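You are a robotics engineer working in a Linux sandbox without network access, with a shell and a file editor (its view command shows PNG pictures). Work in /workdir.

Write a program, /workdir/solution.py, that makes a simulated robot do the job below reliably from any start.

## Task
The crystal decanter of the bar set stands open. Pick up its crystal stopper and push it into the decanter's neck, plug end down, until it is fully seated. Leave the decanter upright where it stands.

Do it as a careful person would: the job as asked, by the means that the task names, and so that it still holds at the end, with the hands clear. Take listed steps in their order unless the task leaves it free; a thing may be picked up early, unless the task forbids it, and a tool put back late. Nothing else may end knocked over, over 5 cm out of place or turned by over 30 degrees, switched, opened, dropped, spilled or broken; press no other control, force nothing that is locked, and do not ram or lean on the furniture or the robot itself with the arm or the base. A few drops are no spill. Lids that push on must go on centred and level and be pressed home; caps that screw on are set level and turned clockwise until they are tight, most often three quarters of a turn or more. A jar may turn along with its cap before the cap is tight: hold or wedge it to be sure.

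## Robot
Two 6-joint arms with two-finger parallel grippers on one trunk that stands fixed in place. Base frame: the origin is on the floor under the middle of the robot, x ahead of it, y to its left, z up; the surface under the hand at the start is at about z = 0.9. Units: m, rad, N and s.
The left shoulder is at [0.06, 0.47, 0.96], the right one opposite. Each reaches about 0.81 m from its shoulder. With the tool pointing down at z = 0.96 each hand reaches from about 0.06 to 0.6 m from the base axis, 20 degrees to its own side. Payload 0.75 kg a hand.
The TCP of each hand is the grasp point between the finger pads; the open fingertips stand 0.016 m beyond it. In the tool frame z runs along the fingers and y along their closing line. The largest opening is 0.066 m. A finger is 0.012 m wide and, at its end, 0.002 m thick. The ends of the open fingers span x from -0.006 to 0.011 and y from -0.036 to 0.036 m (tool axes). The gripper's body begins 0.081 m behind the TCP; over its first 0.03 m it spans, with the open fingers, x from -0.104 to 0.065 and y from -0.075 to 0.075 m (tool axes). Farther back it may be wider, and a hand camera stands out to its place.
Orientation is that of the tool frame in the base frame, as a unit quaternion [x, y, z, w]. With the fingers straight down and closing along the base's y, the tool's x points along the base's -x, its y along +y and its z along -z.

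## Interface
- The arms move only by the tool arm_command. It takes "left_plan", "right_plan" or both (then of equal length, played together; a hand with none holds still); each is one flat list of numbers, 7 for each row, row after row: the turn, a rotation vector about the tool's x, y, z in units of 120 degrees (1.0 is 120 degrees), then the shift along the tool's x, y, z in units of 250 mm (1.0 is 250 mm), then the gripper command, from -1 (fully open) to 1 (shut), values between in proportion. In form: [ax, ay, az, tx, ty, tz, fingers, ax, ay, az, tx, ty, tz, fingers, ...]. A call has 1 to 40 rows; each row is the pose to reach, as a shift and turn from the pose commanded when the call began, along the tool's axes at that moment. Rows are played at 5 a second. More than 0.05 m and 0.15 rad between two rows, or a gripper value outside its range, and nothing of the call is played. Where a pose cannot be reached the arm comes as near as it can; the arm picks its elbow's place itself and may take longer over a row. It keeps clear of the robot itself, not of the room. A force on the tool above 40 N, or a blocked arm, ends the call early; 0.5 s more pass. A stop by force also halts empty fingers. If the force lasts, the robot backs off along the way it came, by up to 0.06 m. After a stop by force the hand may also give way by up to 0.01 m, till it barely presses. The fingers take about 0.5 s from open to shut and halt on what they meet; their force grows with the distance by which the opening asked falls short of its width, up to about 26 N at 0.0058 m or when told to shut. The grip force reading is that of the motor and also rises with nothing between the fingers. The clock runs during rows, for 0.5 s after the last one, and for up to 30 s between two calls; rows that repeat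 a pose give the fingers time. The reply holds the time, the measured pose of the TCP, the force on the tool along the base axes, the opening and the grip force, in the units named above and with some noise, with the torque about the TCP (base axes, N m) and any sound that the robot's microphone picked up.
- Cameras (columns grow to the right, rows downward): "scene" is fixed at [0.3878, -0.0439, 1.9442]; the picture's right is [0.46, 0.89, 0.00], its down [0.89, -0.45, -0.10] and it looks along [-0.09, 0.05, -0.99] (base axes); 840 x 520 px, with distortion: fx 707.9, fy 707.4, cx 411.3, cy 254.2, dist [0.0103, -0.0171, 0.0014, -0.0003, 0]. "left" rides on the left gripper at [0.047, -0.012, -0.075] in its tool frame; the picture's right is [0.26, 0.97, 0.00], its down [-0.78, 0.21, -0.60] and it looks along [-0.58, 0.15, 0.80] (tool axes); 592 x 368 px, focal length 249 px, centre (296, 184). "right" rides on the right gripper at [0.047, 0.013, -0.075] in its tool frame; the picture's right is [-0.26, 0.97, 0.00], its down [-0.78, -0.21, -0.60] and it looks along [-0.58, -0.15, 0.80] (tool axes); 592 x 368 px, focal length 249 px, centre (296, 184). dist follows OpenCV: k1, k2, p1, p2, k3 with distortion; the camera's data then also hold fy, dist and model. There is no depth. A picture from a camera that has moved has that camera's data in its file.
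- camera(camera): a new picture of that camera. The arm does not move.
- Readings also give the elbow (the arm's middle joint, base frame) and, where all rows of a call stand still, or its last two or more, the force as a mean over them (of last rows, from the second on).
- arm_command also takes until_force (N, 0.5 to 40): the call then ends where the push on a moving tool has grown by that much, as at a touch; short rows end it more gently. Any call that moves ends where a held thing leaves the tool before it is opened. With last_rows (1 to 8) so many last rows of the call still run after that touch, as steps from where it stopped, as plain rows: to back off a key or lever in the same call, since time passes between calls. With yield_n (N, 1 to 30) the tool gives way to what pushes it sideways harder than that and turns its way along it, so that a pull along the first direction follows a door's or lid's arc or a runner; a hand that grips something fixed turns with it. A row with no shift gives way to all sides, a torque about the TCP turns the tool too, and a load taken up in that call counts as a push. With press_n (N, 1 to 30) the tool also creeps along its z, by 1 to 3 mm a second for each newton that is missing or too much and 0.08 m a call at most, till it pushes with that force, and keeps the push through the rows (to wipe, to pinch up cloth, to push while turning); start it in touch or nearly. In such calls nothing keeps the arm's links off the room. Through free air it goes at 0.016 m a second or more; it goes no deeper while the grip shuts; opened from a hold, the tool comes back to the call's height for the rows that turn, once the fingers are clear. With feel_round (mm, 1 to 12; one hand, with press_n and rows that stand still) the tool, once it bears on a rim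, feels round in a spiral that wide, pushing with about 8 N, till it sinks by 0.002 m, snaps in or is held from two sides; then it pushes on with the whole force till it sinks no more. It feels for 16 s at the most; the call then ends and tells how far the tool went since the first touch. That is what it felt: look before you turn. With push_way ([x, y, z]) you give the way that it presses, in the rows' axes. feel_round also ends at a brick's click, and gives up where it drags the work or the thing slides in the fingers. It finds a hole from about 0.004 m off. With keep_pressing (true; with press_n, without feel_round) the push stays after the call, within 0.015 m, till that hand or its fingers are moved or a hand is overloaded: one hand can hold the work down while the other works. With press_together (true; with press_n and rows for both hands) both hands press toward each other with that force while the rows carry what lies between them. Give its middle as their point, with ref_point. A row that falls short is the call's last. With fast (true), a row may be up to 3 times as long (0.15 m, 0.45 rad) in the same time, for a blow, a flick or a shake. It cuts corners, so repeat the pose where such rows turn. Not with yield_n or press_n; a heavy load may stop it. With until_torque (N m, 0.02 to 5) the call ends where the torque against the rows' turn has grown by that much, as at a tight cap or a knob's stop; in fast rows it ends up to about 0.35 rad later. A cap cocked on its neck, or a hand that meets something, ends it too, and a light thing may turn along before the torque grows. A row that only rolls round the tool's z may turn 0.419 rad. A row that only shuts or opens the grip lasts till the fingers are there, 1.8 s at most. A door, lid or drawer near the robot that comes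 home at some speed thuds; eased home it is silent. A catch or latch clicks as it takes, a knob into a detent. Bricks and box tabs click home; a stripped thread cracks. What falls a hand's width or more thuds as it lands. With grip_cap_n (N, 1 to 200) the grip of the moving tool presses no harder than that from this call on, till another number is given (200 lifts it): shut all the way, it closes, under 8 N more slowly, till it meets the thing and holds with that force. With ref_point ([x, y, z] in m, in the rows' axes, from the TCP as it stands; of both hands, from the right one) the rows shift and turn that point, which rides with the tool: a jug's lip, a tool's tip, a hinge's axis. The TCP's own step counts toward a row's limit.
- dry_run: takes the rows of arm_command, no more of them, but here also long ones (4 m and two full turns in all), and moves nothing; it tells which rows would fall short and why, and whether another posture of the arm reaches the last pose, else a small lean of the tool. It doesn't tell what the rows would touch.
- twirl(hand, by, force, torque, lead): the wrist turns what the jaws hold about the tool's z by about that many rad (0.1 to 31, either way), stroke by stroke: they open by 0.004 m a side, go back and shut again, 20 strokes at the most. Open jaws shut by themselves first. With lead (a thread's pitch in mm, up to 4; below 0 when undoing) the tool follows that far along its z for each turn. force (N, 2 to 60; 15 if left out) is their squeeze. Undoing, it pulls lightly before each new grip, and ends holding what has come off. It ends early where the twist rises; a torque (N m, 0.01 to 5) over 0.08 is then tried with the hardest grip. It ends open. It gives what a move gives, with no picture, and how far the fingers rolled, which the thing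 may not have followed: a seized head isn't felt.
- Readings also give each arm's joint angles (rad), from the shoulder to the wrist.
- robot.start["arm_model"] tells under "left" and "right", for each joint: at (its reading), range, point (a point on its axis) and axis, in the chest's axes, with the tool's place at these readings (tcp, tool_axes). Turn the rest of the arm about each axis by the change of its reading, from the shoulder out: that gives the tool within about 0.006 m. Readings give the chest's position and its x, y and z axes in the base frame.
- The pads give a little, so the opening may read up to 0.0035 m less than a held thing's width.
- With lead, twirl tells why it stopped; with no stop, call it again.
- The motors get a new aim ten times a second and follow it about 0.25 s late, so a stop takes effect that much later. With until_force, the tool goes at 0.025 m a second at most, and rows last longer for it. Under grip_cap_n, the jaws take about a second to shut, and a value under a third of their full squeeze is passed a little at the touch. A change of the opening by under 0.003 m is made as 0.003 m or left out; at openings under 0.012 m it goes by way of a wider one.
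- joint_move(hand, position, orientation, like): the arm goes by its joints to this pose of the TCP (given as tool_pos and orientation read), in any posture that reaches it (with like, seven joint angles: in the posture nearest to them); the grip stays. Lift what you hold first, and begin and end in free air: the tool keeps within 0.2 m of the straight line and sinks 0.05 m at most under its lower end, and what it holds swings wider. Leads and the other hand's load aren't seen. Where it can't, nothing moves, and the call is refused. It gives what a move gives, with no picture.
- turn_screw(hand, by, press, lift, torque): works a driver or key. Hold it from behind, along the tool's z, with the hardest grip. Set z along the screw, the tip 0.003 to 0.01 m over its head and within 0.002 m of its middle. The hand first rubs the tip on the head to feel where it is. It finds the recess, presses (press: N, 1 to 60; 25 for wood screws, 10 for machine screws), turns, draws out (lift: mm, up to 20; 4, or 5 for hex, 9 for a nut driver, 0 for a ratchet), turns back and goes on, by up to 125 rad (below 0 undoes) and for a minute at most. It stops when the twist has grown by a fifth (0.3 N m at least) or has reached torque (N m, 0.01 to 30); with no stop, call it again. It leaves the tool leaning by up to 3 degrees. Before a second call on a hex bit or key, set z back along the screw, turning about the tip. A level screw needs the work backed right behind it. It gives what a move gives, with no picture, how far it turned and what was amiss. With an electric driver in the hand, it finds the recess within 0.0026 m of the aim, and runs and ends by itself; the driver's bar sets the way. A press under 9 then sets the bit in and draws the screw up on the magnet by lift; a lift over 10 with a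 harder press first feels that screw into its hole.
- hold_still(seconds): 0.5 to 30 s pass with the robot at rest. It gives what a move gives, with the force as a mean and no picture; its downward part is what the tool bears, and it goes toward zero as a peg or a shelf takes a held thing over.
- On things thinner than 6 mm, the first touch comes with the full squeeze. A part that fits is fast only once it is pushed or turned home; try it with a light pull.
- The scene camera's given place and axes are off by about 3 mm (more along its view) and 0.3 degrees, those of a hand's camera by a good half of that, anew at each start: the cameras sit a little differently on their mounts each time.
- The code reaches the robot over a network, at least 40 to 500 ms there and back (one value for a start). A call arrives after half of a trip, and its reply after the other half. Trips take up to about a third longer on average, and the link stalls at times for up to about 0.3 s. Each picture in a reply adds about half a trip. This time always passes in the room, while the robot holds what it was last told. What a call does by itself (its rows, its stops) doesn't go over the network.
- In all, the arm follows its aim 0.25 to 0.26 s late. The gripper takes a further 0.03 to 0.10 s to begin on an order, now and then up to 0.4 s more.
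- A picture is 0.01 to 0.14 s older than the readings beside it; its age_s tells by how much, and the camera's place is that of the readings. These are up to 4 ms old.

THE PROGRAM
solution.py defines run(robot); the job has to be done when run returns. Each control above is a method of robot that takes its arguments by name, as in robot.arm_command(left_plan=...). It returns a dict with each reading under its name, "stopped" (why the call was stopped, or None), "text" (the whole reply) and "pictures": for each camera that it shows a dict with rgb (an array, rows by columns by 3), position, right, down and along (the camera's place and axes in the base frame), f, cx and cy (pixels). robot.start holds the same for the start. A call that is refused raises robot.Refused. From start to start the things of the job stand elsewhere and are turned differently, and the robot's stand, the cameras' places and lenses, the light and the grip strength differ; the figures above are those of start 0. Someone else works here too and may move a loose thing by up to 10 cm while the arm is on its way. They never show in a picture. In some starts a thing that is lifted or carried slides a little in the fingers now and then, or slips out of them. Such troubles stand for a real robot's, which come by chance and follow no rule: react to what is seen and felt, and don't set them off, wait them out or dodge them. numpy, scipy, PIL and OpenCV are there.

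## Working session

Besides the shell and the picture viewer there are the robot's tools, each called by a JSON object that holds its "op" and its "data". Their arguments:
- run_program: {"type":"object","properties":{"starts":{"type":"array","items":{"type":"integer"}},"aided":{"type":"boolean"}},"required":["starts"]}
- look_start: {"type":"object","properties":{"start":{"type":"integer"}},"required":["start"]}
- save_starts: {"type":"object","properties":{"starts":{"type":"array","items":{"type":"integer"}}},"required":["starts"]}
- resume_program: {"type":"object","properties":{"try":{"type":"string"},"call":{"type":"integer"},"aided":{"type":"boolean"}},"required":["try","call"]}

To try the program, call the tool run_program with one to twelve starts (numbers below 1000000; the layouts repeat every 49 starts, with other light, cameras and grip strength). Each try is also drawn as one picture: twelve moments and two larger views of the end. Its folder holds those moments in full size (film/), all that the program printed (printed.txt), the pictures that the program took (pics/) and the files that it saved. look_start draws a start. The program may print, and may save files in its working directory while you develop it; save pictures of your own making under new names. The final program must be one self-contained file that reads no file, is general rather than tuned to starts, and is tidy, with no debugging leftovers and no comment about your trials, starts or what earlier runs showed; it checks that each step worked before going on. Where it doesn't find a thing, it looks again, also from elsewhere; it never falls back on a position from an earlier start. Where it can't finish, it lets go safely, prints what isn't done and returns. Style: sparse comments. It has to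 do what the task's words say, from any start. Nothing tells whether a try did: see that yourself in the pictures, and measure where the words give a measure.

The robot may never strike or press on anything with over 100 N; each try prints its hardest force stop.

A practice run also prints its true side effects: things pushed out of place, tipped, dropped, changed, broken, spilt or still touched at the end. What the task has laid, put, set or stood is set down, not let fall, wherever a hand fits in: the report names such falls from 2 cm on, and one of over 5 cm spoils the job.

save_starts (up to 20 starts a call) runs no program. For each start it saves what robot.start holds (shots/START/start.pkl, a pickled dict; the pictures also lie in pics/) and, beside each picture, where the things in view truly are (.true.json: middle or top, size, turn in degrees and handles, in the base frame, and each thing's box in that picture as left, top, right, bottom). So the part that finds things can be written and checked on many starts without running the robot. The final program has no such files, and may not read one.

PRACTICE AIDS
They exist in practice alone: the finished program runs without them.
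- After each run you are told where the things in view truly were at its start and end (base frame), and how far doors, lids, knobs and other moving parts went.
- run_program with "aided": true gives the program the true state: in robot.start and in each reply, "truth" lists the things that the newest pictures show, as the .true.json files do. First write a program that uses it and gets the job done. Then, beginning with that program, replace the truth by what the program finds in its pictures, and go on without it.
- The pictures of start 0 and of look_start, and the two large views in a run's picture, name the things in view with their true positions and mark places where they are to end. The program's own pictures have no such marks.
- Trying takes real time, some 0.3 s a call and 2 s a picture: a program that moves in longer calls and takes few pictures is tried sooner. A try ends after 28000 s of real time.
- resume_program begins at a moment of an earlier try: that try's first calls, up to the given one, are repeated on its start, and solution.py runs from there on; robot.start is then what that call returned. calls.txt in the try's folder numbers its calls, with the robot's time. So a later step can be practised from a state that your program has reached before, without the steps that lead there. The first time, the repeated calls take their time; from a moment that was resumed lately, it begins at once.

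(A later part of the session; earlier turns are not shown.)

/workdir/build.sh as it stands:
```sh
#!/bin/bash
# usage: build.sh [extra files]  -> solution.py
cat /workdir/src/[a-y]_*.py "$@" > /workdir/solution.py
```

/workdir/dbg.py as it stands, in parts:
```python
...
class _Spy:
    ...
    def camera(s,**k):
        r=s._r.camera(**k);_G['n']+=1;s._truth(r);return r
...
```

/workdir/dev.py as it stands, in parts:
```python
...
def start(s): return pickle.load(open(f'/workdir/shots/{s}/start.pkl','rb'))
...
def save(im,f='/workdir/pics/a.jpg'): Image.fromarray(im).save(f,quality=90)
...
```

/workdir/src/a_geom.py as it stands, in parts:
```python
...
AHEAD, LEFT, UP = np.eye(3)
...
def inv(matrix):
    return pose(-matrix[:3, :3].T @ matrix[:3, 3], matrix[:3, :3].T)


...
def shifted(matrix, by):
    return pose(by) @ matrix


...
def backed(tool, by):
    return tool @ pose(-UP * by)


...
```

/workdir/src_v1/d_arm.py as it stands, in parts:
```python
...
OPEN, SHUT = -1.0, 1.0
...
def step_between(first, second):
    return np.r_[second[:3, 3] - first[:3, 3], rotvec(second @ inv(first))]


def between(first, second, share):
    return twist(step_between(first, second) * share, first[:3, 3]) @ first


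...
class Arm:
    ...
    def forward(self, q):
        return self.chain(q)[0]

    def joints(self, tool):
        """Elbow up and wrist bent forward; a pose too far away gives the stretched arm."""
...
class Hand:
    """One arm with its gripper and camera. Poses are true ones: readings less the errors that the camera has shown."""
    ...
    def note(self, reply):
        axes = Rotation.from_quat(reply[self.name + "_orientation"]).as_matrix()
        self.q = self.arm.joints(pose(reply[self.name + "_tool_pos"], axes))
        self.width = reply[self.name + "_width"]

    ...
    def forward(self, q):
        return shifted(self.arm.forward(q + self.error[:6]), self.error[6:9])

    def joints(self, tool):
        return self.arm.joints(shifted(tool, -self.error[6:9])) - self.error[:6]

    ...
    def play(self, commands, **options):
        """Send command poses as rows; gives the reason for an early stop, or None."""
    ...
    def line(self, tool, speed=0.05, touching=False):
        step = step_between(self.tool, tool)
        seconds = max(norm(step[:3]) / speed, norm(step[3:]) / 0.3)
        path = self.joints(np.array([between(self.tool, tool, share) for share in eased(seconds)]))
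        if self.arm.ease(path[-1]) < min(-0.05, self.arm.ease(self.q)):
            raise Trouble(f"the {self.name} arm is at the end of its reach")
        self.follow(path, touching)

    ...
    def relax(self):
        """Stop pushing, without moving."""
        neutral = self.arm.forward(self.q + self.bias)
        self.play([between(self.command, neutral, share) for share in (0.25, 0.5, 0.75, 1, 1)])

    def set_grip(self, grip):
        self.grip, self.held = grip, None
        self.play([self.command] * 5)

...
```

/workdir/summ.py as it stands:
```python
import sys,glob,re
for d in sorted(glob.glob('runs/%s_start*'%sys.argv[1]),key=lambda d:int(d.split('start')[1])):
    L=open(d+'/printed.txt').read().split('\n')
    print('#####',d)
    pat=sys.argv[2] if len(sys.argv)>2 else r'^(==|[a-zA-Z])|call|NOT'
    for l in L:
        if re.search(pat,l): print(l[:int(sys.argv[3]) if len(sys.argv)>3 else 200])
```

{"op": "run_program", "data": {"starts": [0,2,7,5,6,8], "aided": true}}

```text
start 0: the program ran to its end; ended at 119 s after 57 calls; force stops 0; side effects: none; picture: runs/017_start0/film.png
truly, at the start (base frame, m): crystal decanter middle [0.434, -0.122, 0.994], turned 69.0 degrees; felt buffing block middle [0.575, 0.415, 0.916], turned -15.0 degrees; crystal stopper middle [0.38, 0.1, 0.932], turned -90.0 degrees; sticky notes middle [0.535, 0.305, 0.905], turned -108.0 degrees; cut glass tumbler middle [0.628, -0.324, 0.958], turned -69.0 degrees; granite tooling slab middle [0.605, 0.625, 0.92], turned -90.0 degrees; leather coaster middle [0.63, -0.117, 0.911], turned -90.0 degrees
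truly, at the end (base frame, m): crystal decanter middle [0.434, -0.122, 0.994], turned 69.0 degrees; crystal stopper middle [0.434, -0.122, 1.099], turned -45.0 degrees; felt buffing block middle [0.575, 0.415, 0.916], turned -15.0 degrees; sticky notes middle [0.535, 0.305, 0.905], turned -108.0 degrees; cut glass tumbler middle [0.628, -0.324, 0.958], turned -69.0 degrees
truly, parts that move: tablet lid turns from 0 (shut) to 126 (open) degrees: 126.5 at the start, 126.5 to 126.5 on the way, 126.5 at the end
0.994] y69.0 t0
  look left placed [ 0.   0.4  0.   0.1  0.  -0.1] held d [ 0.  -0.1 -0.1 -0.1  0.1 -0.1] at [341.6  87.6 960.6]
    call 24 t 53.9 [0.3437, 0.0762, 0.9573] [3.0, -5.0, 15.0] 0.0605 
== pick t 59.7 right [  0.    0.   48.7   0.  145.   -0. ]
    TRUE sto [0.344, 0.084, 0.932] y-45.0 t0 dec [0.434, -0.122, 0.994] y69.0 t0
  look right placed [ 2.1  3.3  3.   0.1 -0.2 -0.2]
  fit pick S 1 0.44 gl 1.00 [340.2  88.7 900. ] d [ 0.2 -1.3  0.   0.   0.   0.2]
  settle 1 [ 1.3 -0.2  2.2 -0.1  0.1  0.2]
  look right placed [-0.8  0.4 -0.2 -0.1 -0.   0.1]
  fit pick S 1 0.45 gl 1.00 [340.2  88.8 900. ] d [0.1 0.1 0.  0.  0.  0.2]
  settle 3 [ 1.5 -0.1  1.3  0.2  0.3  0. ]
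  look right - [0. 0. 0. 0. 0. 0.]
  fit pick S 1 0.49 gl 1.00 [340.   88.3 900.2] d [-0.3 -0.5  0.2  0.   0.  -0.1]
  settle 1 [-1.1 -1.1 -1.9  0.2  0.1 -0.1]
    TRUE sto [0.344, 0.084, 0.958] y-45.0 t1 dec [0.434, -0.122, 0.994] y69.0 t0
  look right - [0. 0. 0. 0. 0. 0.] held d [ 1.6  0.1 -0.4  0.4 -0.2 -0.1] at [339.6  88.  926.3]
== insert t 86.5 right
    TRUE sto [0.369, -0.187, 1.154] y-45.0 t5 dec [0.434, -0.122, 0.994] y69.0 t0
  look right NOT PLACED [0. 0. 0. 0. 0. 0.] held d [ 1.7  0.1 -4.2  0.  -2.4  0.2] at [ 365.9 -181.7 1123.8]
  fit insert D 1 0.26 gl 1.00 [ 429.2 -118.4  900.5] d [-1.5 -0.3  0.5  0.   0.   0. ]
    TRUE sto [0.434, -0.125, 1.139] y-45.0 t1 dec [0.434, -0.122, 0.994] y69.0 t0
  look right - [0. 0. 0. 0. 0. 0.] held d [ 1.  -0.2 -0.1 -0.2 -0.9 -0. ] at [ 430.1 -119.7 1108.3]
  fit insert D 1 0.27 gl 1.00 [ 430.1 -116.7  900.5] d [0.9 1.7 0.  0.  0.  0. ]
  settle 1 [ 0.1  0.2  0.4 -0.   0.   0.1]
    TRUE sto [0.434, -0.121, 1.132] y-45.0 t0 dec [0.434, -0.122, 0.994] y69.0 t0
  look right - [0. 0. 0. 0. 0. 0.] held d [ 0.1  0.  -0.1  0.  -0.  -0.2] at [ 430.  -116.3 1101. ]
  fit insert D 1 0.32 gl 1.00 [ 430.6 -116.3  900.5] d [0.6 0.4 0.  0.  0.  0. ]
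  settle 3 [ 1.1  0.4  1.4 -0.2  0.4  0.1]
    call 50 t 102.3 [0.4319, -0.1161, 1.1373] [14.0, 13.3, 8.8] 0.0605 
== press t 102.3 right
    call 51 t 104.5 [0.4299, -0.1172, 1.1276] [10.7, 10.8, 14.0] 0.0605 
    call 52 t 108.1 [0.4287, -0.1189, 1.1259] [8.7, 8.4, 26.4] 0.0605 heard: snap
    TRUE sto [0.434, -0.122, 1.099] y-45.0 t0 dec [0.434, -0.122, 0.994] y69.0 t0
  look right - [0. 0. 0. 0. 0. 0.]
  fit press S 1 0.29 gl 1.00 [ 429.4 -117.  1068.7] d [-3.1 -1.7  0.7 -3.2  4.2  0.5]
  fit press D 1 0.28 gl 1.00 [ 429.8 -117.4  902.2] d [-0.9 -1.1  1.8  0.   0.   0. ]
The stopper is seated.

start 2: the program ran to its end; ended at 236 s after 114 calls; force stops 0; side effects: none; picture: runs/017_start2/film.png
truly, at the start (base frame, m): crystal decanter middle [0.48, -0.137, 0.994], turned -29.0 degrees; crystal stopper middle [0.48, 0.2, 0.932], turned -90.0 degrees; sticky notes middle [0.635, 0.405, 0.905], turned -108.0 degrees
truly, at the end (base frame, m): crystal decanter middle [0.479, -0.137, 0.994], turned -30.0 degrees; crystal stopper middle [0.479, -0.137, 1.099], turned -140.0 degrees
truly, parts that move: tablet lid turns from 0 (shut) to 126 (open) degrees: 126.5 at the start, 126.5 to 126.5 on the way, 126.5 at the end
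-0.1348, 1.1229] [-2.4, 0.7, -1.1] 0.0604 the right tool went since the first touch: [-0.0024, -0.002, -0.0216] | heard: snap | stopped in row 15 (right hand): it sank and bears again, or is held from two sides; the commanded pose is now the measured one
== press t 162.6 right
    call 75 t 164.3 [0.4768, -0.1349, 1.1228] [13.8, 8.5, 14.3] 0.0604 
    call 76 t 167.9 [0.476, -0.1354, 1.1221] [13.4, 9.4, 23.2] 0.0604 
    TRUE sto [0.48, -0.137, 1.099] y-140.0 t0 dec [0.48, -0.137, 0.994] y-29.0 t0
  look right - [0. 0. 0. 0. 0. 0.]
  fit press S 1 0.23 gl 1.00 [ 476.8 -146.3 1067.2] d [-3.9 -1.6 -0.5 -1.3  2.7  1. ]
  fit press D 1 0.27 gl 1.00 [ 476.3 -148.3  902.2] d [-0.1 -0.5  0.6  0.   0.   0. ]
the stopper is not seated
== withdraw t 174.1
== survey t 174.1
  search 1.6s [('0.35', [480.0, -147.0], 0), ('0.35', [480.0, -147.0], 0), ('0.28', [690.0, -220.0], 0), ('0.26', [691.0, -221.0], 0)]
  look right placed [ 0.5 -0.5  0.2 -0.  -0.1 -0. ]
  identify D [ 480.1 -146.6 1004. ] ['0.29'] [ 479.5 -146.9 1004. ] 0
  look right NOT PLACED [0. 0. 0. 0. 0. 0.]
  look right NOT PLACED [0. 0. 0. 0. 0. 0.]
  look right NOT PLACED [0. 0. 0. 0. 0. 0.]
  look right NOT PLACED [0. 0. 0. 0. 0. 0.]
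  look right placed [ 0.1  0.  -0.1 -0.   0.   0. ]
== pick t 200.4 right [  0.    0.   48.7  -0.  140.   -0. ]
  look right NOT PLACED [0. 0. 0. 0. 0. 0.]
  fit pick S 1 0.32 gl 1.00 [ 474.6 -151.  1070.7] d [-3.6 -2.6 -5.8  0.   0.   0.2]
  settle 3 [ 5.  -0.6  4.9  0.1  0.7 -0. ]
  look right placed [ 0.  -0.1 -0.4 -0.   0.1 -0. ]
  fit pick S 1 0.27 gl 1.00 [ 473.9 -152.5 1070.7] d [-0.7 -1.5  0.   0.  -0.   1.8]
  settle 3 [ 1.1  0.8  1.7 -0.1  0.  -0.1]
  look right - [0. 0. 0. 0. 0. 0.]
  fit pick S 1 0.26 gl 1.00 [ 474.3 -150.4 1069.8] d [ 0.4  2.1 -1.  -0.   0.  -1.2]
  settle 1 [-0.1  0.8 -2.1  0.1 -0.3 -0.2]
    TRUE sto [0.479, -0.135, 1.096] y-140.0 t0 dec [0.48, -0.137, 0.994] y-30.0 t0
  look right - [0. 0. 0. 0. 0. 0.] held d [ 2.9  1.9 -3.6  1.7 -0.1  0.2] at [ 475.2 -147.2 1066.1]
== press t 219.7 right
    call 108 t 221.7 [0.4734, -0.1341, 1.1196] [9.4, 8.0, 10.5] 0.0604 
    call 109 t 225.3 [0.4726, -0.1352, 1.1189] [16.1, 11.4, 25.4] 0.0604 
    TRUE sto [0.479, -0.137, 1.099] y-140.0 t0 dec [0.479, -0.137, 0.994] y-30.0 t0
  look right - [0. 0. 0. 0. 0. 0.]
  fit press S 1 0.23 gl 1.00 [ 475.3 -147.1 1066.4] d [-2.1 -1.6  1.2  0.6 -0.8 -0.4]
  fit press D 1 0.28 gl 1.00 [ 477.4 -148.6  901.1] d [-2.1 -1.7  1.1  0.   0.   0. ]
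The stopper is seated.

start 7: the program ran to its end; ended at 562 s after 206 calls; force stops 0; side effects: none; picture: runs/017_start7/film.png
truly, at the start (base frame, m): crystal decanter middle [0.409, -0.085, 0.994], turned -173.0 degrees; crystal stopper middle [0.38, 0.2, 0.932], turned -90.0 degrees
truly, at the end (base frame, m): crystal decanter middle [0.388, -0.09, 0.994], turned -149.0 degrees; sticky notes middle [0.535, 0.405, 0.905], turned -108.0 degrees; crystal stopper middle [0.388, -0.09, 1.099], turned 60.0 degrees
truly, parts that move: tablet lid turns from 0 (shut) to 126 (open) degrees: 126.5 at the start, 126.5 to 126.5 on the way, 126.5 at the end
1.   0.7  0.3 -0.1  0.3 -0.3]
    call 176 t 480.4 [0.3858, -0.0589, 1.1474] [13.3, -23.8, 9.4] 0.0605 
    call 177 t 487.5 [0.3853, -0.0602, 1.1237] [-0.3, -4.4, 4.4] 0.0605 the left tool went since the first touch: [0.0014, -0.0033, -0.0234] | heard: snap | stopped in row 15 (left hand): it sank and bears again, or is held from two sides; the commanded pose is now the measured one
== press t 487.5 left
    call 178 t 489.6 [0.386, -0.0607, 1.1236] [4.0, -4.4, 12.7] 0.0605 
    call 179 t 493.6 [0.386, -0.0603, 1.1231] [5.3, -11.5, 23.7] 0.0605 
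    TRUE sto [0.41, -0.085, 1.099] y35.0 t0 dec [0.41, -0.085, 0.994] y-173.0 t0
  look left - [0. 0. 0. 0. 0. 0.]
  fit press S 1 0.27 gl 1.00 [ 413.3  -83.3 1067.8] d [-1.   1.7 -0.3  2.9  2.1 -0.3]
  fit press D 1 0.29 gl 1.00 [410.8 -80.1 899.3] d [ 2.4 -2.6 -1.6  0.   0.   0. ]
the stopper is not seated
== withdraw t 500.7
== survey t 500.7
  search 2.0s [('0.35', [409.0, -74.0], 0), ('0.26', [408.0, -62.0], 0), ('0.22', [419.0, -130.0], 0), ('0.20', [421.0, -160.0], 0)]
  look right placed [-0.5  0.3  0.7  0.1 -0.1  0. ]
  identify D [ 409.4  -73.6 1004. ] ['0.30'] [ 410.9  -79.7 1004. ] 0
  look right placed [ 0.7 -0.4 -0.1 -0.  -0.  -0.1]
== pick t 518.9 right [  0.    0.   48.7  -0.  130.    0. ]
  look right NOT PLACED [0. 0. 0. 0. 0. 0.]
  fit pick S 1 0.31 gl 1.00 [ 410.2  -81.4 1065.8] d [-0.6 -0.6  0.3 -0.   0.  -0.1]
  settle 1 [ 1.8  0.5  1.7  0.   0.3 -0.1]
  look right NOT PLACED [0. 0. 0. 0. 0. 0.]
  fit pick S 1 0.31 gl 1.00 [ 411.4  -80.7 1064.4] d [ 1.2  0.8 -1.5  0.   0.  -0.1]
  settle 1 [ 2.5 -0.1  1.2  0.   0.4  0.1]
  look right - [0. 0. 0. 0. 0. 0.]
  fit pick S 1 0.28 gl 1.00 [ 411.1  -80.7 1064.2] d [-0.3 -0.  -0.1  0.  -0.   0.1]
  settle 1 [ 0.3 -1.9  1.   0.   0.3  0.1]
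    TRUE sto [0.41, -0.085, 1.099] y36.0 t0 dec [0.41, -0.085, 0.994] y-173.0 t0
  look right - [0. 0. 0. 0. 0. 0.] held d [ 0.5 -1.  -0.7 -0.   0.5  0.6] at [ 412.1  -81.2 1063.5]
== press t 537.1 right
    call 199 t 540.0 [0.4115, -0.0901, 1.1172] [0.7, 3.5, 13.0] 0.0602 
    call 200 t 544.1 [0.4124, -0.0909, 1.1164] [0.3, 3.8, 25.1] 0.0602 
    call 201 t 548.1 [0.4128, -0.0915, 1.116] [2.1, 6.0, 32.5] 0.0602 
    TRUE sto [0.388, -0.09, 1.099] y60.0 t0 dec [0.388, -0.09, 0.994] y-149.0 t0
  look right - [0. 0. 0. 0. 0. 0.]
  fit press S 1 0.19 gl 1.00 [ 421.5  -73.4 1068. ] d [ 3.2  4.2  5.4  2.4 -2.7 -0.3]
  fit press D 1 0.16 gl 1.00 [412.3 -77.3 901.3] d [1.4 2.3 1.3 0.  0.  0. ]
the stopper is not seated

start 5: the program ran to its end; ended at 227 s after 90 calls; force stops 0; side effects: none; picture: runs/017_start5/film.png
truly, at the start (base frame, m): crystal decanter middle [0.302, -0.056, 0.994], turned 144.0 degrees; sticky notes middle [0.535, 0.405, 0.905], turned -108.0 degrees; crystal stopper middle [0.38, 0.2, 0.932], turned -90.0 degrees; felt buffing block middle [0.575, 0.515, 0.916], turned -15.0 degrees; stoneware mug middle [0.632, 0.293, 0.955], turned -90.0 degrees
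truly, at the end (base frame, m): crystal decanter middle [0.301, -0.056, 0.994], turned 142.0 degrees; sticky notes middle [0.535, 0.405, 0.905], turned -108.0 degrees; crystal stopper middle [0.301, -0.056, 1.099], turned -155.0 degrees; felt buffing block middle [0.575, 0.515, 0.916], turned -15.0 degrees
truly, parts that move: tablet lid turns from 0 (shut) to 126 (open) degrees: 126.5 at the start, 126.5 to 126.5 on the way, 126.5 at the end
.1] d [-1.6  3.2  0.   0.  -0.  -3.3]
  settle 3 [ 1.2 -0.3  0.7  0.1  0.3 -0.5]
  look right placed [-0.2 -0.2 -0.1  0.   0.   0.1]
  fit pick S 1 0.21 gl 1.00 [ 293.7  -61.3 1073.1] d [-0.2 -0.9  0.   0.  -0.   2. ]
the stopper is not where it was
== withdraw t 142.2
== survey t 142.2
  search 1.7s [('0.26', [302.0, -59.0], 0), ('0.22', [299.0, -55.0], 0), ('0.21', [261.0, -73.0], 0), ('0.21', [261.0, -39.0], 0)]
  look right placed [-0.2  0.2 -0.1 -0.   0.   0.2]
  identify D [ 301.5  -59.  1004. ] ['0.27'] [ 301.1  -58.1 1004. ] 0
  look right placed [ 0.5 -0.2  0.1 -0.   0.  -0.1]
== pick t 158.8 right [  0.    0.   48.7  -0.  140.   -0. ]
  look right placed [ 0.6 -0.2  0.3 -0.  -0.  -0.1]
  fit pick S 1 0.27 gl 1.00 [ 294.5  -60.6 1073.1] d [-1.   2.9  0.  -0.   0.  -3.8]
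  settle 1 [-0.3 -0.6  0.6  0.  -0.1 -0.1]
  look right placed [-0.7  0.1 -0.1  0.1  0.1  0.1]
  fit pick S 1 0.21 gl 1.00 [ 293.9  -61.  1073.1] d [-0.6 -0.4  0.  -0.   0.   2.3]
the stopper is not where it was
== withdraw t 168.0
== survey t 168.0
  search 1.7s [('0.27', [301.0, -59.0], 0), ('0.23', [299.0, -55.0], 0), ('0.22', [261.0, -41.0], 0), ('0.21', [261.0, -73.0], 0)]
  look right placed [ 0.1  0.   0.2  0.  -0.1 -0. ]
  identify D [ 301.4  -59.1 1004. ] ['0.28'] [ 301.2  -58.4 1004. ] 0
  look right placed [ 0.1 -0.  -0.1 -0.   0.  -0. ]
== pick t 184.7 right [  0.    0.   48.7   0.  140.   -0. ]
  look right placed [0.2 0.1 0.3 0.1 0.  0. ]
  fit pick S 1 0.26 gl 1.00 [ 294.5  -60.7 1073.2] d [-1.3  3.   0.  -0.  -0.  -3.2]
  settle 1 [-0.3  0.8 -0.3 -0.4  0.   0.3]
  look right placed [-0.1 -0.5 -0.1 -0.1 -0.   0. ]
  fit pick S 1 0.22 gl 1.00 [ 294.4  -61.5 1073.2] d [-0.1 -0.8  0.   0.  -0.   2.3]
the stopper is not where it was
== withdraw t 193.9
== survey t 193.9
  search 1.7s [('0.26', [303.0, -59.0], 0), ('0.22', [299.0, -56.0], 0), ('0.22', [261.0, -41.0], 0), ('0.21', [261.0, -71.0], 0)]
  look right placed [ 0.2  0.1  0.3  0.  -0.  -0. ]
  identify D [ 302.9  -59.4 1004. ] ['0.28'] [ 301.1  -58.4 1004. ] 0
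  look right placed [ 0.1 -0.   0.4  0.   0.  -0. ]
== pick t 210.4 right [ -0.    0.   48.7  -0.  140.    0. ]
  look right placed [-0.1  0.1 -0.3  0.  -0.   0.1]
  fit pick S 1 0.27 gl 1.00 [ 294.   -61.  1073.9] d [-1.8  2.5  0.  -0.  -0.  -2.9]
  settle 1 [-0.9  0.4 -0.6 -0.3  0.   0.2]
  look right placed [-0.2 -0.4 -0.  -0.   0.   0. ]
  fit pick S 1 0.22 gl 1.00 [ 293.8  -61.7 1073.9] d [-0.2 -0.6  0.   0.  -0.   2.2]
the stopper is not where it was

start 6: the program ran to its end; ended at 86 s after 36 calls; force stops 0; side effects: none; picture: runs/017_start6/film.png
truly, at the start (base frame, m): crystal decanter middle [0.331, -0.024, 0.994], turned -173.0 degrees; crystal stopper middle [0.38, 0.15, 0.932], turned -90.0 degrees; cut glass tumbler middle [0.628, -0.274, 0.958], turned -69.0 degrees
truly, at the end (base frame, m): crystal decanter middle [0.331, -0.024, 0.994], turned -173.0 degrees
truly, parts that move: tablet lid turns from 0 (shut) to 126 (open) degrees: 126.5 at the start, 126.5 to 126.5 on the way, 126.5 at the end
8  -20.2 1004. ] 0
  search 5.9s [('0.40', [382.0, 157.0], 0), ('0.21', [311.0, -51.0], 0), ('0.21', [382.0, 139.0], 0), ('0.20', [355.0, 148.0], 66)]
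  look left placed [ 3.4  5.9  2.   3.1 -2.7 -2.4]
  identify S [381.8 156.8 948.7] ['0.38', '0.15', '0.20', '0.15'] [382.3 156.8 948.7] 0
== pick t 24.9 left [  0.    0.   48.7 104.1 104.1 -37.9]
  look left placed [ 1.   1.3 -1.8  0.3 -0.1  0.3]
  fit pick S 1 0.39 gl 1.00 [381.7 156.6 900. ] d [-0.5 -0.2  0.   0.   0.  -0.1]
  settle 2 [ 2.4  0.   1.1  0.3  0.2 -0. ]
  look left placed [-0.   0.2 -0.8 -0.   0.2  0.1]
  fit pick S 1 0.35 gl 1.00 [381.5 156.4 900. ] d [-0.2 -0.2  0.   0.   0.  -0.3]
  settle 1 [-0.2 -0.2 -1.1 -0.1  0.1 -0.1]
  look left - [0. 0. 0. 0. 0. 0.]
  fit pick S 1 0.39 gl 1.00 [381.6 157.3 901.4] d [0.1 0.9 1.4 0.  0.  0.3]
  settle 1 [ 0.3  0.5 -0.6 -0.  -0.1  0. ]
    TRUE sto [0.379, 0.151, 0.965] y-90.0 t1 dec [0.331, -0.024, 0.994] y-173.0 t0
  look left - [0. 0. 0. 0. 0. 0.] held d [ 0.8 -0.  -0.3  0.4 -0.5  0.1] at [379.9 158.1 933.8]
== insert t 46.9 left
    TRUE sto [0.285, 0.05, 1.146] y-60.0 t0 dec [0.331, -0.024, 0.994] y-173.0 t0
  look left placed [-0.9 -0.4  0.1 -0.1  0.  -0.1] held d [ 0.1  0.4  0.4 -0.4  0.1  0.2] at [ 285.9   56.8 1117. ]
  fit insert D 1 0.30 gl 1.00 [334.3 -18.  900. ] d [1.5 2.2 0.  0.  0.  0. ]
    TRUE sto [0.335, -0.022, 1.138] y-60.0 t0 dec [0.331, -0.024, 0.994] y-173.0 t0
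  look left - [0. 0. 0. 0. 0. 0.] held d [-0.1 -0.3 -0.2 -0.3  0.3 -0.3] at [ 335.4  -14.9 1108. ]
  fit insert D 1 0.39 gl 1.00 [333.2 -18.6 900. ] d [-1.1 -0.6  0.   0.   0.   0. ]
  settle 2 [ 0.2 -0.7  0.5  0.3  0.1 -0.4]
    TRUE sto [0.331, -0.026, 1.13] y-60.0 t0 dec [0.331, -0.024, 0.994] y-173.0 t0
  look left - [0. 0. 0. 0. 0. 0.] held d [-0.1  0.3  0.1  0.3 -0.1  0.2] at [ 332.1  -19.  1100.6]
  fit insert D 1 0.42 gl 1.00 [333.9 -18.6 900. ] d [0.7 0.  0.  0.  0.  0. ]
  settle 3 [ 0.6  0.2  1.2 -0.2  0.1 -0.1]
    call 29 t 67.1 [0.332, -0.0213, 1.1273] [10.1, -18.2, 7.1] 0.0605 
== press t 67.1 left
    call 30 t 69.6 [0.3312, -0.0191, 1.1183] [8.7, -17.1, 11.4] 0.0605 
    call 31 t 73.5 [0.3306, -0.0171, 1.1167] [6.8, -15.7, 23.1] 0.0605 heard: snap
    TRUE sto [0.331, -0.024, 1.099] y-60.0 t0 dec [0.331, -0.024, 0.994] y-173.0 t0
  look left - [0. 0. 0. 0. 0. 0.]
  fit press S 1 0.31 gl 1.00 [ 332.4  -17.2 1069.3] d [-0.8  1.9  0.6  4.9  2.7 -0.4]
  fit press D 1 0.28 gl 1.00 [332.7 -17.3 901.7] d [-1.2  1.3  1.7  0.   0.   0. ]
The stopper is seated.

start 8: the program ran to its end; ended at 67 s after 34 calls; force stops 0; side effects: none; picture: runs/017_start8/film.png
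truly, at the start (base frame, m): crystal decanter middle [0.468, 0.046, 0.994], turned -91.0 degrees; crystal stopper middle [0.43, 0.15, 0.932], turned -90.0 degrees; sticky notes middle [0.585, 0.355, 0.905], turned -108.0 degrees
truly, at the end (base frame, m): crystal decanter middle [0.468, 0.046, 0.994], turned -91.0 degrees; sticky notes middle [0.585, 0.355, 0.905], turned -108.0 degrees
truly, parts that move: tablet lid turns from 0 (shut) to 126 (open) degrees: 126.5 at the start, 126.5 to 126.5 on the way, 126.5 at the end
4   46.3 1004. ] 0
  search 4.8s [('0.43', [425.0, 150.0], 0), ('0.24', [415.0, 183.0], 66), ('0.23', [719.0, 81.0], 180), ('0.22', [718.0, 102.0], 0)]
  look left placed [-0.8 -0.1 -0.2 -0.2  0.1  0.1]
  identify S [424.7 149.7 948.7] ['0.39', '0.16', '0.15', '0.19'] [424.9 150.2 948.7] 0
== pick t 16.8 left [  0.    0.   48.7 100.8 100.8 -41.8]
  look left placed [-0.2  0.   0.4 -0.1 -0.2 -0.1]
  fit pick S 1 0.39 gl 1.00 [424.7 150.  900. ] d [-0.2 -0.2  0.   0.   0.   0.1]
  settle 1 [1.  0.7 1.5 0.2 0.3 0.4]
  look left placed [-0.2  0.1  0.   0.  -0.  -0. ]
  fit pick S 1 0.39 gl 1.00 [424.9 149.7 900. ] d [ 0.1 -0.3  0.   0.   0.   0. ]
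  settle 1 [-0.9  0.1  0.2  0.1  0.  -0.1]
  look left - [0. 0. 0. 0. 0. 0.]
  fit pick S 1 0.38 gl 1.00 [424.7 149.2 899.8] d [-0.2 -0.5 -0.2  0.   0.   0.2]
  settle 1 [ 0.9 -0.6 -0.1  0.3 -0.1 -0.2]
    TRUE sto [0.429, 0.15, 0.964] y-90.0 t1 dec [0.468, 0.046, 0.994] y-91.0 t0
  look left - [0. 0. 0. 0. 0. 0.] held d [-0.  -0.4  0.1  0.4 -0.4 -0.3] at [423.3 150.1 931.4]
== insert t 34.1 left
    TRUE sto [0.403, 0.111, 1.151] y-45.0 t3 dec [0.468, 0.046, 0.994] y-91.0 t0
  look left placed [ 0.5  0.4 -0.1  0.1 -0.   0.1] held d [-0.2 -1.2 -0.6 -2.2  0.4  0.2] at [ 398.2  109.3 1118.8]
  fit insert D 1 0.33 gl 1.00 [463.3  45.7 900. ] d [-0.1 -0.6  0.   0.   0.   0. ]
    TRUE sto [0.466, 0.044, 1.137] y-45.0 t1 dec [0.468, 0.046, 0.994] y-91.0 t0
  look left - [0. 0. 0. 0. 0. 0.] held d [ 0.3 -0.2 -0.   0.  -0.2  0.3] at [ 460.4   44.1 1105.7]
  fit insert D 1 0.31 gl 1.00 [462.2  46.4 900. ] d [-1.1  0.7  0.   0.   0.   0. ]
  settle 3 [ 0.8  0.4 -0.9 -0.   0.   0.4]
    TRUE sto [0.467, 0.048, 1.133] y-46.0 t0 dec [0.468, 0.046, 0.994] y-91.0 t0
  look left - [0. 0. 0. 0. 0. 0.] held d [-0.1 -0.  -0.1  0.1  0.1 -0.2] at [ 461.7   47.6 1101.1]
  fit insert D 1 0.34 gl 1.00 [462.2  46.4 900. ] d [-0.   0.1  0.   0.   0.   0. ]
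  settle 2 [-0.1  0.4  0.5 -0.1 -0.3 -0.1]
    call 27 t 50.9 [0.4667, 0.0444, 1.1273] [15.6, -16.6, 7.8] 0.0602 
== press t 50.9 left
    call 28 t 53.0 [0.4659, 0.0446, 1.1129] [14.5, -15.2, 8.3] 0.0602 
    call 29 t 56.6 [0.4635, 0.0456, 1.1115] [13.9, -14.7, 22.8] 0.0602 heard: snap
    TRUE sto [0.468, 0.046, 1.099] y-45.0 t0 dec [0.468, 0.046, 0.994] y-91.0 t0
  look left - [0. 0. 0. 0. 0. 0.]
  fit press S 1 0.32 gl 1.00 [ 462.6   46.2 1067.5] d [-1.8  1.3  4.9  3.3  2.9  0.7]
  fit press D 1 0.32 gl 1.00 [462.8  46.6 899.8] d [ 0.6  0.2 -0.2  0.   0.   0. ]
The stopper is seated.
```

```bash
cd /workdir && python summ.py 017 '^(==|[a-zA-Z])|call' 170 | awk '/start7/,/start8/' | head -70; python -c "
from PIL import Image
for s in (7,5): print(Image.open(f'/workdir/runs/017_start{s}/fits.jpg').size)"
```

```text
##### runs/017_start7
== survey t None
== pick t 53.2 left [  0.    0.   48.7  -0.  125.    0. ]
    call 27 t 79.9 [0.3744, 0.1966, 0.9857] [-0.8, 4.1, -1.6] 0.0 stopped in row 7 (left hand): the held thing left the tool; the commanded pose is now the measured one
the stopper slipped out of the fingers
== withdraw t 79.9
== survey t 84.5
== pick t 126.4 left [  0.   -0.   48.7   0.  120.   -0. ]
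== insert t 157.7 left
the decanter is not where it was
== withdraw t 165.6
== set_down t 171.6 left [ 396.8  213.9  929.1  119.5   15.2 -119.5]
    call 67 t 188.5 [0.3468, 0.1898, 0.9313] [-2.8, -5.3, 18.5] 0.0605 
== survey t 195.5
== pick t 248.2 right [  0.    0.   48.7  -0.  135.   -0. ]
the stopper is not where it was
== withdraw t 253.2
== survey t 253.2
== pick t 304.3 left [  0.    0.   48.7   0.  120.   -0. ]
== insert t 333.8 left
the decanter is not where it was
== withdraw t 341.8
== set_down t 347.7 left [ 399.5  209.1  929.4  120.2   14.1 -120.2]
    call 129 t 364.4 [0.3328, 0.1827, 0.9462] [-3.4, -2.2, 13.8] 0.0608 
== survey t 371.4
== pick t 423.4 left [  0.    0.   48.7  -0.  120.    0. ]
== insert t 453.2 left
    call 176 t 480.4 [0.3858, -0.0589, 1.1474] [13.3, -23.8, 9.4] 0.0605 
    call 177 t 487.5 [0.3853, -0.0602, 1.1237] [-0.3, -4.4, 4.4] 0.0605 the left tool went since the first touch: [0.0014, -0.0033, -0.0234] | heard: snap | stopped in ro
== press t 487.5 left
    call 178 t 489.6 [0.386, -0.0607, 1.1236] [4.0, -4.4, 12.7] 0.0605 
    call 179 t 493.6 [0.386, -0.0603, 1.1231] [5.3, -11.5, 23.7] 0.0605 
the stopper is not seated
== withdraw t 500.7
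== survey t 500.7
== pick t 518.9 right [  0.    0.   48.7  -0.  130.    0. ]
== press t 537.1 right
    call 199 t 540.0 [0.4115, -0.0901, 1.1172] [0.7, 3.5, 13.0] 0.0602 
    call 200 t 544.1 [0.4124, -0.0909, 1.1164] [0.3, 3.8, 25.1] 0.0602 
    call 201 t 548.1 [0.4128, -0.0915, 1.116] [2.1, 6.0, 32.5] 0.0602 
the stopper is not seated
##### runs/017_start8
(1776, 3312)
(1776, 2208)
```

View /workdir/runs/017_start5/fits.jpg

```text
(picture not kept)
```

```bash
cd /workdir && cat > tiles.py <<'EOF'
import sys,numpy as np
from PIL import Image
im=np.array(Image.open(f'/workdir/runs/{sys.argv[1]}/fits.jpg'))
ids=[int(a) for a in sys.argv[2:]]
T=[im[i//4*276:i//4*276+276,i%4*444:i%4*444+444] for i in ids]
c=min(3,len(T));T+=[T[0]*0]*(-len(T)%c)
Image.fromarray(np.vstack([np.hstack(T[i:i+c]) for i in range(0,len(T),c)])).save('/workdir/pics/a.jpg',quality=88)
EOF
grep -n -E "fit (insert|pick)|identify|held d" runs/017_start7/printed.txt | cut -c1-150 | sed -n 5,30p; python tiles.py 017_start7 6 7 10 11 12 13; ls runs/017_start7/film
```

```text
21:  fit pick S 1 0.39 gl 1.00 [381.8 203.7 900.2] d [ 0.7  0.2  0.2  0.   0.  -0.2]
31:  identify D [ 408.7  -75.2 1004. ] ['0.30'] [ 411.3  -84.4 1004. ] 0
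36:  identify S [355.1 185.3 930. ] ['0.14', '0.13', '0.13', '0.35'] [349.6 202.  930.5] 90
39:  fit pick S 1 0.26 gl 1.00 [396.9 213.7 930.5] d [ 0.1 -0.1  0.   0.   0.   0.4]
42:  fit pick S 1 0.30 gl 0.55 [396.7 213.7 930.5] d [-0.2  0.   0.   0.   0.   0.2]
45:  fit pick S 1 0.33 gl 0.19 [396.8 213.9 929.1] d [ 0.1  0.2 -1.4  0.   0.   0.1]
48:  look left - [0. 0. 0. 0. 0. 0.] held d [-0.7  0.7 -0.4  0.4  1.2  0.1] at [395.1 216.6 962.2]
51:  look left NOT PLACED [0. 0. 0. 0. 0. 0.] held d [ 2.7 -0.  -1.  -0.4 -3.3  0.4] at [ 365.    -6.6 1116.5]
52:  fit insert D 1 0.13 gl 0.00 [410.5 -81.7 898.5] d [-0.8  2.7 -1.5  0.   0.   0. ]
57:  look left placed [-0.1  0.2  0.2 -0.   0.   0. ] held d [-0.2 -0.1  0.1  0.  -0.1  0.3] at [398.  210.5 994.3]
67:  identify D [ 408.7  -75.3 1004. ] ['0.31'] [ 409.9  -78.1 1004. ] 0
71:  fit pick S 1 0.15 gl 0.01 [ 421.1  -79.  1092.4] d [ 1.6 -2.   0.   0.   0.   4.5]
78:  identify D [ 408.8  -75.3 1004. ] ['0.32'] [ 410.9  -82.6 1004. ] 0
85:  identify S [351.9 220.1 930. ] ['0.15', '0.12', '0.15', '0.35'] [351.9 198.5 930.5] 90
88:  fit pick S 1 0.27 gl 1.00 [399.7 209.2 930.5] d [ 0.5 -0.6  0.   0.   0.  -0. ]
91:  fit pick S 1 0.29 gl 0.53 [399.4 209.1 930.5] d [-0.3 -0.1  0.   0.   0.  -0. ]
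94:  fit pick S 1 0.33 gl 0.15 [399.5 209.1 929.4] d [ 0.1  0.  -1.1  0.   0.   0. ]
97:  look left - [0. 0. 0. 0. 0. 0.] held d [-0.3 -0.4 -0.2 -0.2  0.6 -0.1] at [397.8 212.9 962.6]
100:  look left NOT PLACED [0. 0. 0. 0. 0. 0.] held d [0. 0. 0. 0. 0. 0.] at [ 364.5   -2.3 1116.9]
101:  fit insert D 1 0.15 gl 0.00 [409.9 -80.4 899.2] d [-1.   2.2 -0.8  0.   0.   0. ]
106:  look left placed [ 0.1 -0.   0.1  0.  -0.  -0. ] held d [ 25.1  -1.3 -12.9  -1.2  -9.5  -1. ] at [414.2 207.5 969.3]
113:  identify D [ 408.7  -75.2 1004. ] ['0.32'] [ 410.7  -81.8 1004. ] 0
120:  identify S [356.4 214.  930. ] ['0.16', '0.15', '0.15', '0.35'] [354.6 193.3 930.5] 90
123:  fit pick S 1 0.26 gl 1.00 [402.1 204.5 930.5] d [ 0.3 -1.   0.   0.   0.  -1.5]
126:  fit pick S 1 0.28 gl 0.59 [402.  204.5 930.5] d [-0.1  0.   0.   0.   0.  -0. ]
129:  fit pick S 1 0.33 gl 0.21 [402.  204.3 929.4] d [ 0.  -0.2 -1.1  0.   0.  -0.1]
00_0s.png
01_26s.png
02_53s.png
03_82s.png
04_106s.png
05_144s.png
06_191s.png
07_231s.png
08_275s.png
09_380s.png
10_463s.png
11_562s.png
```

View /workdir/pics/a.jpg

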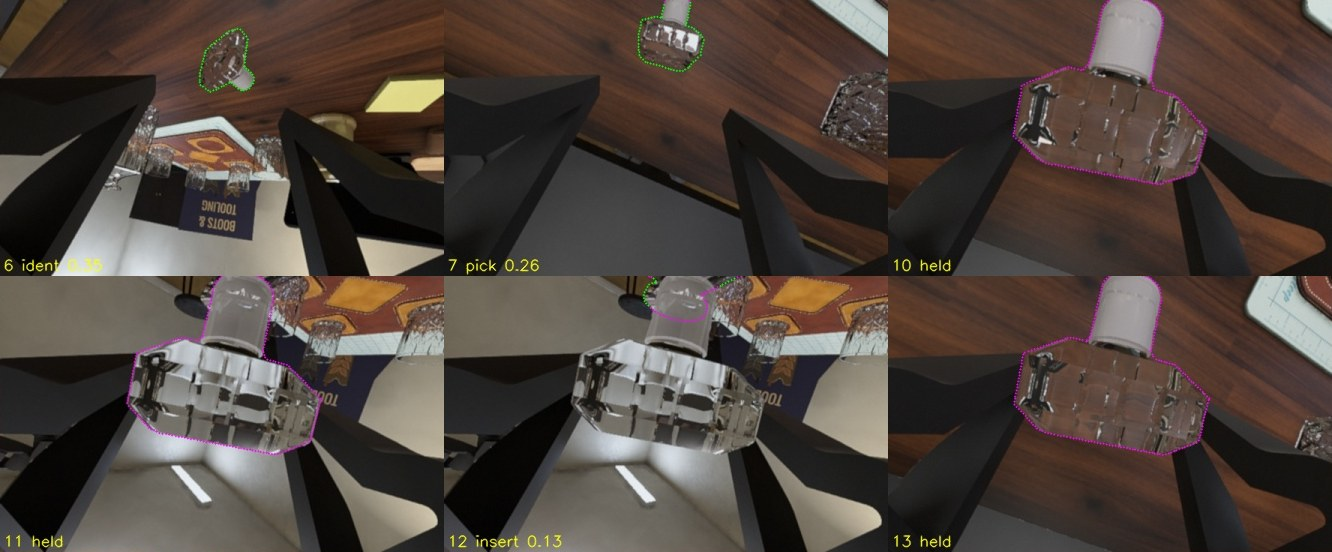

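```bash
cd /workdir && tail -9 runs/017_start7/calls.txt; cat > x5.py <<'EOF'

np.set_printoptions(precision=1,suppress=True,linewidth=200)
def run(robot):
    st=dict(robot.start)
    def shot(t,cam='right'):
        r=robot.camera(camera=cam)
        T={x['name']:x for x in r.get('truth',[])}
        print(t,r['right_tool_pos'],r['right_wrist_force'],r['right_width'],' '.join('%s %s y%s t%s'%(k[8:11],T[k]['centre'],T[k].get('yaw'),T[k].get('tilt')) for k in ('crystal stopper','crystal decanter') if k in T))
        return r
    r=shot('pressed');robot.start['pictures']=r['pictures']
    h=Hand(robot,'right');h.grip=SHUT
    h.relax();shot('relaxed')
    h.set_grip(OPEN);shot('open')
    t0=h.tool
    for d in (0.01,0.02,0.03,0.045,0.06):
        h.line(backed(t0,d),0.04);shot('back %.3f'%d);print('   ',(inv(t0)@h.tool)[:3,3]*1000)
EOF
./build.sh x5.py
```

```text
198 537.6 s camera
199 540.0 s arm_command
200 544.1 s arm_command
201 548.1 s arm_command
202 550.1 s arm_command
203 552.3 s arm_command
204 555.4 s arm_command
205 555.9 s camera
206 561.4 s arm_command
```

{"op": "resume_program", "data": {"try": "017_start7", "call": 201, "aided": true}}

```text
start 7: the program crashed; ended at 549 s after 1 calls; force stops 0; side effects: decanter/cap is still touched; picture: runs/018_start7/film.png
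truly, at the start (base frame, m): crystal decanter middle [0.409, -0.085, 0.994], turned -173.0 degrees; crystal stopper middle [0.38, 0.2, 0.932], turned -90.0 degrees
truly, at the end (base frame, m): crystal decanter middle [0.411, -0.085, 0.995], turned -173.0 degrees; crystal stopper middle [0.412, -0.085, 1.099], turned 36.0 degrees; leather coaster middle [0.63, -0.017, 0.911], turned -90.0 degrees; cut glass tumbler middle [0.628, -0.224, 0.958], turned -69.0 degrees; leather coaster middle [0.63, -0.225, 0.911], turned -90.0 degrees; sticky notes middle [0.535, 0.405, 0.905], turned -108.0 degrees; leather bar mat middle [0.734, -0.121, 0.908], turned -90.0 degrees; cut glass tumbler middle [0.672, 0.151, 0.947], turned -82.0 degrees; felt buffing block middle [0.575, 0.515, 0.916], turned -15.0 degrees; glass craft board middle [0.805, -0.129, 0.902], turned -90.0 degrees
truly, parts that move: tablet lid turns from 0 (shut) to 126 (open) degrees: 126.5 at the start, 126.5 to 126.5 on the way, 126.5 at the end
Traceback (most recent call last):
  File "solution.py", line 1115, in run
    r=shot('pressed');robot.start['pictures']=r['pictures']
  File "solution.py", line 1113, in shot
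    print(t,r['right_tool_pos'],r['right_wrist_force'],r['right_width'],' '.join('%s %s y%s t%s'%(k[8:11],T[k]['centre'],T[k].get('yaw'),T[k].get('tilt')) for k in ('crystal stopper','crystal decanter') if k in T))
            ~^^^^^^^^^^^^^^^^^^
KeyError: 'right_tool_pos'
```

```bash
cd /workdir && python - <<'EOF'
s=open('x5.py').read()
s=s.replace("print(t,r['right_tool_pos'],r['right_wrist_force'],r['right_width'],","q=robot.hold_still(seconds=0.5);print(t,q['right_tool_pos'],q['right_wrist_force'],q['right_width'],")
open('x5.py','w').write(s)
EOF
./build.sh x5.py
```

```text
(no output)
```

{"op": "resume_program", "data": {"try": "017_start7", "call": 201, "aided": true}}

```text
start 7: the program ran to its end; ended at 581 s after 23 calls; force stops 0; side effects: none; picture: runs/019_start7/film.png
truly, at the start (base frame, m): crystal decanter middle [0.409, -0.085, 0.994], turned -173.0 degrees; crystal stopper middle [0.38, 0.2, 0.932], turned -90.0 degrees
truly, at the end (base frame, m): crystal decanter middle [0.393, -0.093, 0.994], turned -152.0 degrees; crystal stopper middle [0.393, -0.093, 1.099], turned 57.0 degrees; cut glass tumbler middle [0.628, -0.224, 0.958], turned -69.0 degrees; leather coaster middle [0.63, -0.017, 0.911], turned -90.0 degrees; leather coaster middle [0.63, -0.225, 0.911], turned -90.0 degrees; sticky notes middle [0.535, 0.405, 0.905], turned -108.0 degrees; felt buffing block middle [0.575, 0.515, 0.916], turned -15.0 degrees; leather bar mat middle [0.734, -0.121, 0.908], turned -90.0 degrees; cut glass tumbler middle [0.672, 0.151, 0.947], turned -82.0 degrees
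pressed [0.4128, -0.0917, 1.1158] [0.5, 3.3, 31.1] 0.0602 sto [0.412, -0.085, 1.099] y36.0 t0 dec [0.411, -0.085, 0.995] y-173.0 t0
relaxed [0.4124, -0.0918, 1.1157] [-1.5, 1.8, 29.2] 0.0602 sto [0.412, -0.085, 1.099] y36.0 t0 dec [0.411, -0.085, 0.995] y-173.0 t0
open [0.4133, -0.0921, 1.0785] [0.1, -0.2, 5.8] 0.0659 sto [0.411, -0.085, 1.099] y36.0 t0 dec [0.411, -0.085, 0.994] y-173.0 t0
back 0.010 [0.4059, -0.0941, 1.0778] [10.7, 12.4, 20.6] 0.0662 sto [0.406, -0.085, 1.099] y41.0 t0 dec [0.406, -0.085, 0.994] y-168.0 t0
    [ 5.1  1.3 -4.2]
back 0.020 [0.3962, -0.096, 1.0773] [8.7, 13.8, 11.8] 0.0659 sto [0.399, -0.085, 1.099] y48.0 t0 dec [0.4, -0.085, 0.994] y-161.0 t0
    [ 11.3   5.7 -11. ]
back 0.030 [0.3916, -0.1022, 1.0788] [5.1, 14.1, 3.1] 0.0659 sto [0.397, -0.091, 1.099] y52.0 t1 dec [0.396, -0.09, 0.995] y-157.0 t1
    [ 15.3   4.  -17.6]
back 0.045 [0.3856, -0.1142, 1.0844] [7.8, 11.1, 2.1] 0.0659 sto [0.393, -0.093, 1.099] y57.0 t0 dec [0.393, -0.093, 0.994] y-152.0 t0
    [ 18.5  -1.8 -30.6]
back 0.060 [0.3752, -0.1215, 1.104] [5.7, 4.7, -2.2] 0.0659 sto [0.393, -0.093, 1.099] y57.0 t0 dec [0.393, -0.093, 0.994] y-152.0 t0
    [ 12.5  -1.6 -52.7]
```

```bash
cd /workdir && grep -n "call 2[6-9]\|call 30" runs/017_start8/printed.txt | cut -c1-120; sed -n 25,34p runs/017_start8/calls.txt; cat > x5.py <<'EOF'

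np.set_printoptions(precision=1,suppress=True,linewidth=200)
def run(robot):
    N='left'
    def jac(h):
        return np.array([step_between(h.arm.forward(h.q),h.arm.forward(h.q+d))/1e-5 for d in np.eye(6)*1e-5]).T
    def shot(t):
        r=robot.camera(camera=N)
        T={x['name']:x for x in r.get('truth',[])}
        q=robot.hold_still(seconds=0.5)
        o=''
        if h is not None:
            h.note(q);o=(jac(h).T@np.r_[q[N+'_wrist_force'],q[N+'_ft_torque']]).round(2).tolist(),((h.arm.joints(h.command)-h.q)*1000).round(1).tolist()
        print(t,q[N+'_tool_pos'],q[N+'_wrist_force'],' '.join('%s %s t%s'%(k[8:11],T[k]['centre'],T[k].get('tilt')) for k in ('crystal stopper','crystal decanter') if k in T),h and h.snapped,o)
        return r
    h=None
    r=shot('start');robot.start['pictures']=r['pictures']
    h=Hand(robot,N);h.grip=SHUT
    c0=h.command
    for d in (0.02,0.03,0.04,0.05,0.06,0.07,0.04,0.02):
        h.play([between(h.command,shifted(c0,-UP*d),s) for s in (.25,.5,.75,1,1)]);shot('d%.2f'%d)
EOF
./build.sh x5.py
```

```text
33:    call 27 t 50.9 [0.4667, 0.0444, 1.1273] [15.6, -16.6, 7.8] 0.0602 
35:    call 28 t 53.0 [0.4659, 0.0446, 1.1129] [14.5, -15.2, 8.3] 0.0602 
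36:    call 29 t 56.6 [0.4635, 0.0456, 1.1115] [13.9, -14.7, 22.8] 0.0602 heard: snap
25 47.6 s arm_command
26 48.7 s arm_command
27 50.9 s arm_command
28 53.0 s arm_command
29 56.6 s arm_command
30 58.2 s arm_command
31 59.9 s arm_command
32 62.5 s arm_command
33 62.5 s camera
34 67.4 s arm_command
```

{"op": "resume_program", "data": {"try": "017_start8", "call": 27, "aided": true}}

```text
start 8: the program ran to its end; ended at 74 s after 26 calls; force stops 0; side effects: decanter/cap is still touched; picture: runs/020_start8/film.png
truly, at the start (base frame, m): crystal decanter middle [0.468, 0.046, 0.994], turned -91.0 degrees; crystal stopper middle [0.43, 0.15, 0.932], turned -90.0 degrees; sticky notes middle [0.585, 0.355, 0.905], turned -108.0 degrees
truly, at the end (base frame, m): crystal decanter middle [0.468, 0.046, 0.994], turned -91.0 degrees; crystal stopper middle [0.465, 0.05, 1.109], turned -45.0 degrees; leather coaster middle [0.681, -0.067, 0.911], turned -90.0 degrees; cut glass tumbler middle [0.722, 0.101, 0.947], turned -82.0 degrees; stoneware mug middle [0.682, 0.243, 0.955], turned -90.0 degrees; sticky notes middle [0.585, 0.355, 0.905], turned -108.0 degrees; tablet lid middle [0.793, 0.272, 1.013], turned to 126.5 degrees (shut 0.0, open 126.0); cut glass tumbler middle [0.678, -0.274, 0.958], turned -69.0 degrees; leather coaster middle [0.681, -0.275, 0.911], turned -90.0 degrees; leather bar mat middle [0.785, -0.171, 0.908], turned -90.0 degrees
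truly, parts that move: tablet lid turns from 0 (shut) to 126 (open) degrees: 126.5 at the start, 126.5 to 126.5 on the way, 126.5 at the end
start [0.4664, 0.0444, 1.1275] [15.5, -15.3, 6.5] sto [0.468, 0.047, 1.11] t1 dec [0.468, 0.046, 0.994] t0 None 
d0.02 [0.4654, 0.0449, 1.1124] [14.5, -17.2, 6.8] sto [0.468, 0.047, 1.1] t0 dec [0.468, 0.046, 0.994] t0 False ([0.8, -0.27, -5.28, 0.12, -3.86, -0.01], [-0.0, -4.8, -9.1, -2.1, 5.8, 3.0])
d0.03 [0.4647, 0.0453, 1.1124] [12.5, -15.6, 9.4] sto [0.468, 0.047, 1.1] t1 dec [0.468, 0.046, 0.994] t0 False ([1.0, -2.1, -6.13, 0.25, -3.77, 0.07], [-0.6, 6.3, -1.1, -1.4, 6.0, 1.0])
d0.04 [0.4643, 0.0459, 1.112] [10.8, -13.4, 13.0] sto [0.467, 0.047, 1.1] t2 dec [0.468, 0.046, 0.994] t0 False ([0.82, -4.71, -7.56, 0.2, -3.96, 0.09], [0.7, 18.7, 2.8, -6.1, 10.3, 5.6])
d0.05 [0.4635, 0.0458, 1.1111] [11.2, -12.4, 14.9] sto [0.467, 0.047, 1.099] t3 dec [0.468, 0.046, 0.994] t0 True ([0.29, -5.84, -8.37, 0.04, -4.1, 0.06], [-0.8, 29.2, 9.3, -4.6, 10.4, 5.3])
d0.06 [0.4633, 0.0457, 1.111] [10.8, -11.1, 20.6] sto [0.467, 0.047, 1.099] t3 dec [0.468, 0.046, 0.994] t0 True ([0.06, -9.43, -10.93, 0.02, -4.86, 0.07], [-1.6, 40.9, 14.4, -2.4, 15.2, 3.0])
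d0.07 [0.4631, 0.0457, 1.1108] [11.6, -11.6, 22.7] sto [0.467, 0.047, 1.099] t3 dec [0.468, 0.046, 0.994] t0 True ([-0.03, -10.48, -12.05, -0.01, -5.27, 0.05], [-1.4, 54.6, 15.2, -3.5, 24.4, 4.9])
d0.04 [0.4616, 0.0486, 1.1123] [-8.0, 10.1, -6.0] sto [0.465, 0.05, 1.1] t3 dec [0.467, 0.048, 0.995] t1 True ([-0.71, 1.24, 3.94, -0.15, 2.35, -0.01], [-1.9, 31.9, -14.8, 3.9, 12.5, -5.9])
d0.02 [0.4621, 0.0483, 1.1223] [-12.6, 12.9, -11.4] sto [0.465, 0.05, 1.108] t6 dec [0.468, 0.046, 0.994] t0 True ([0.13, 3.38, 6.65, 0.18, 3.82, 0.02], [-0.6, 17.4, -14.6, -0.8, 1.3, -2.7])
```

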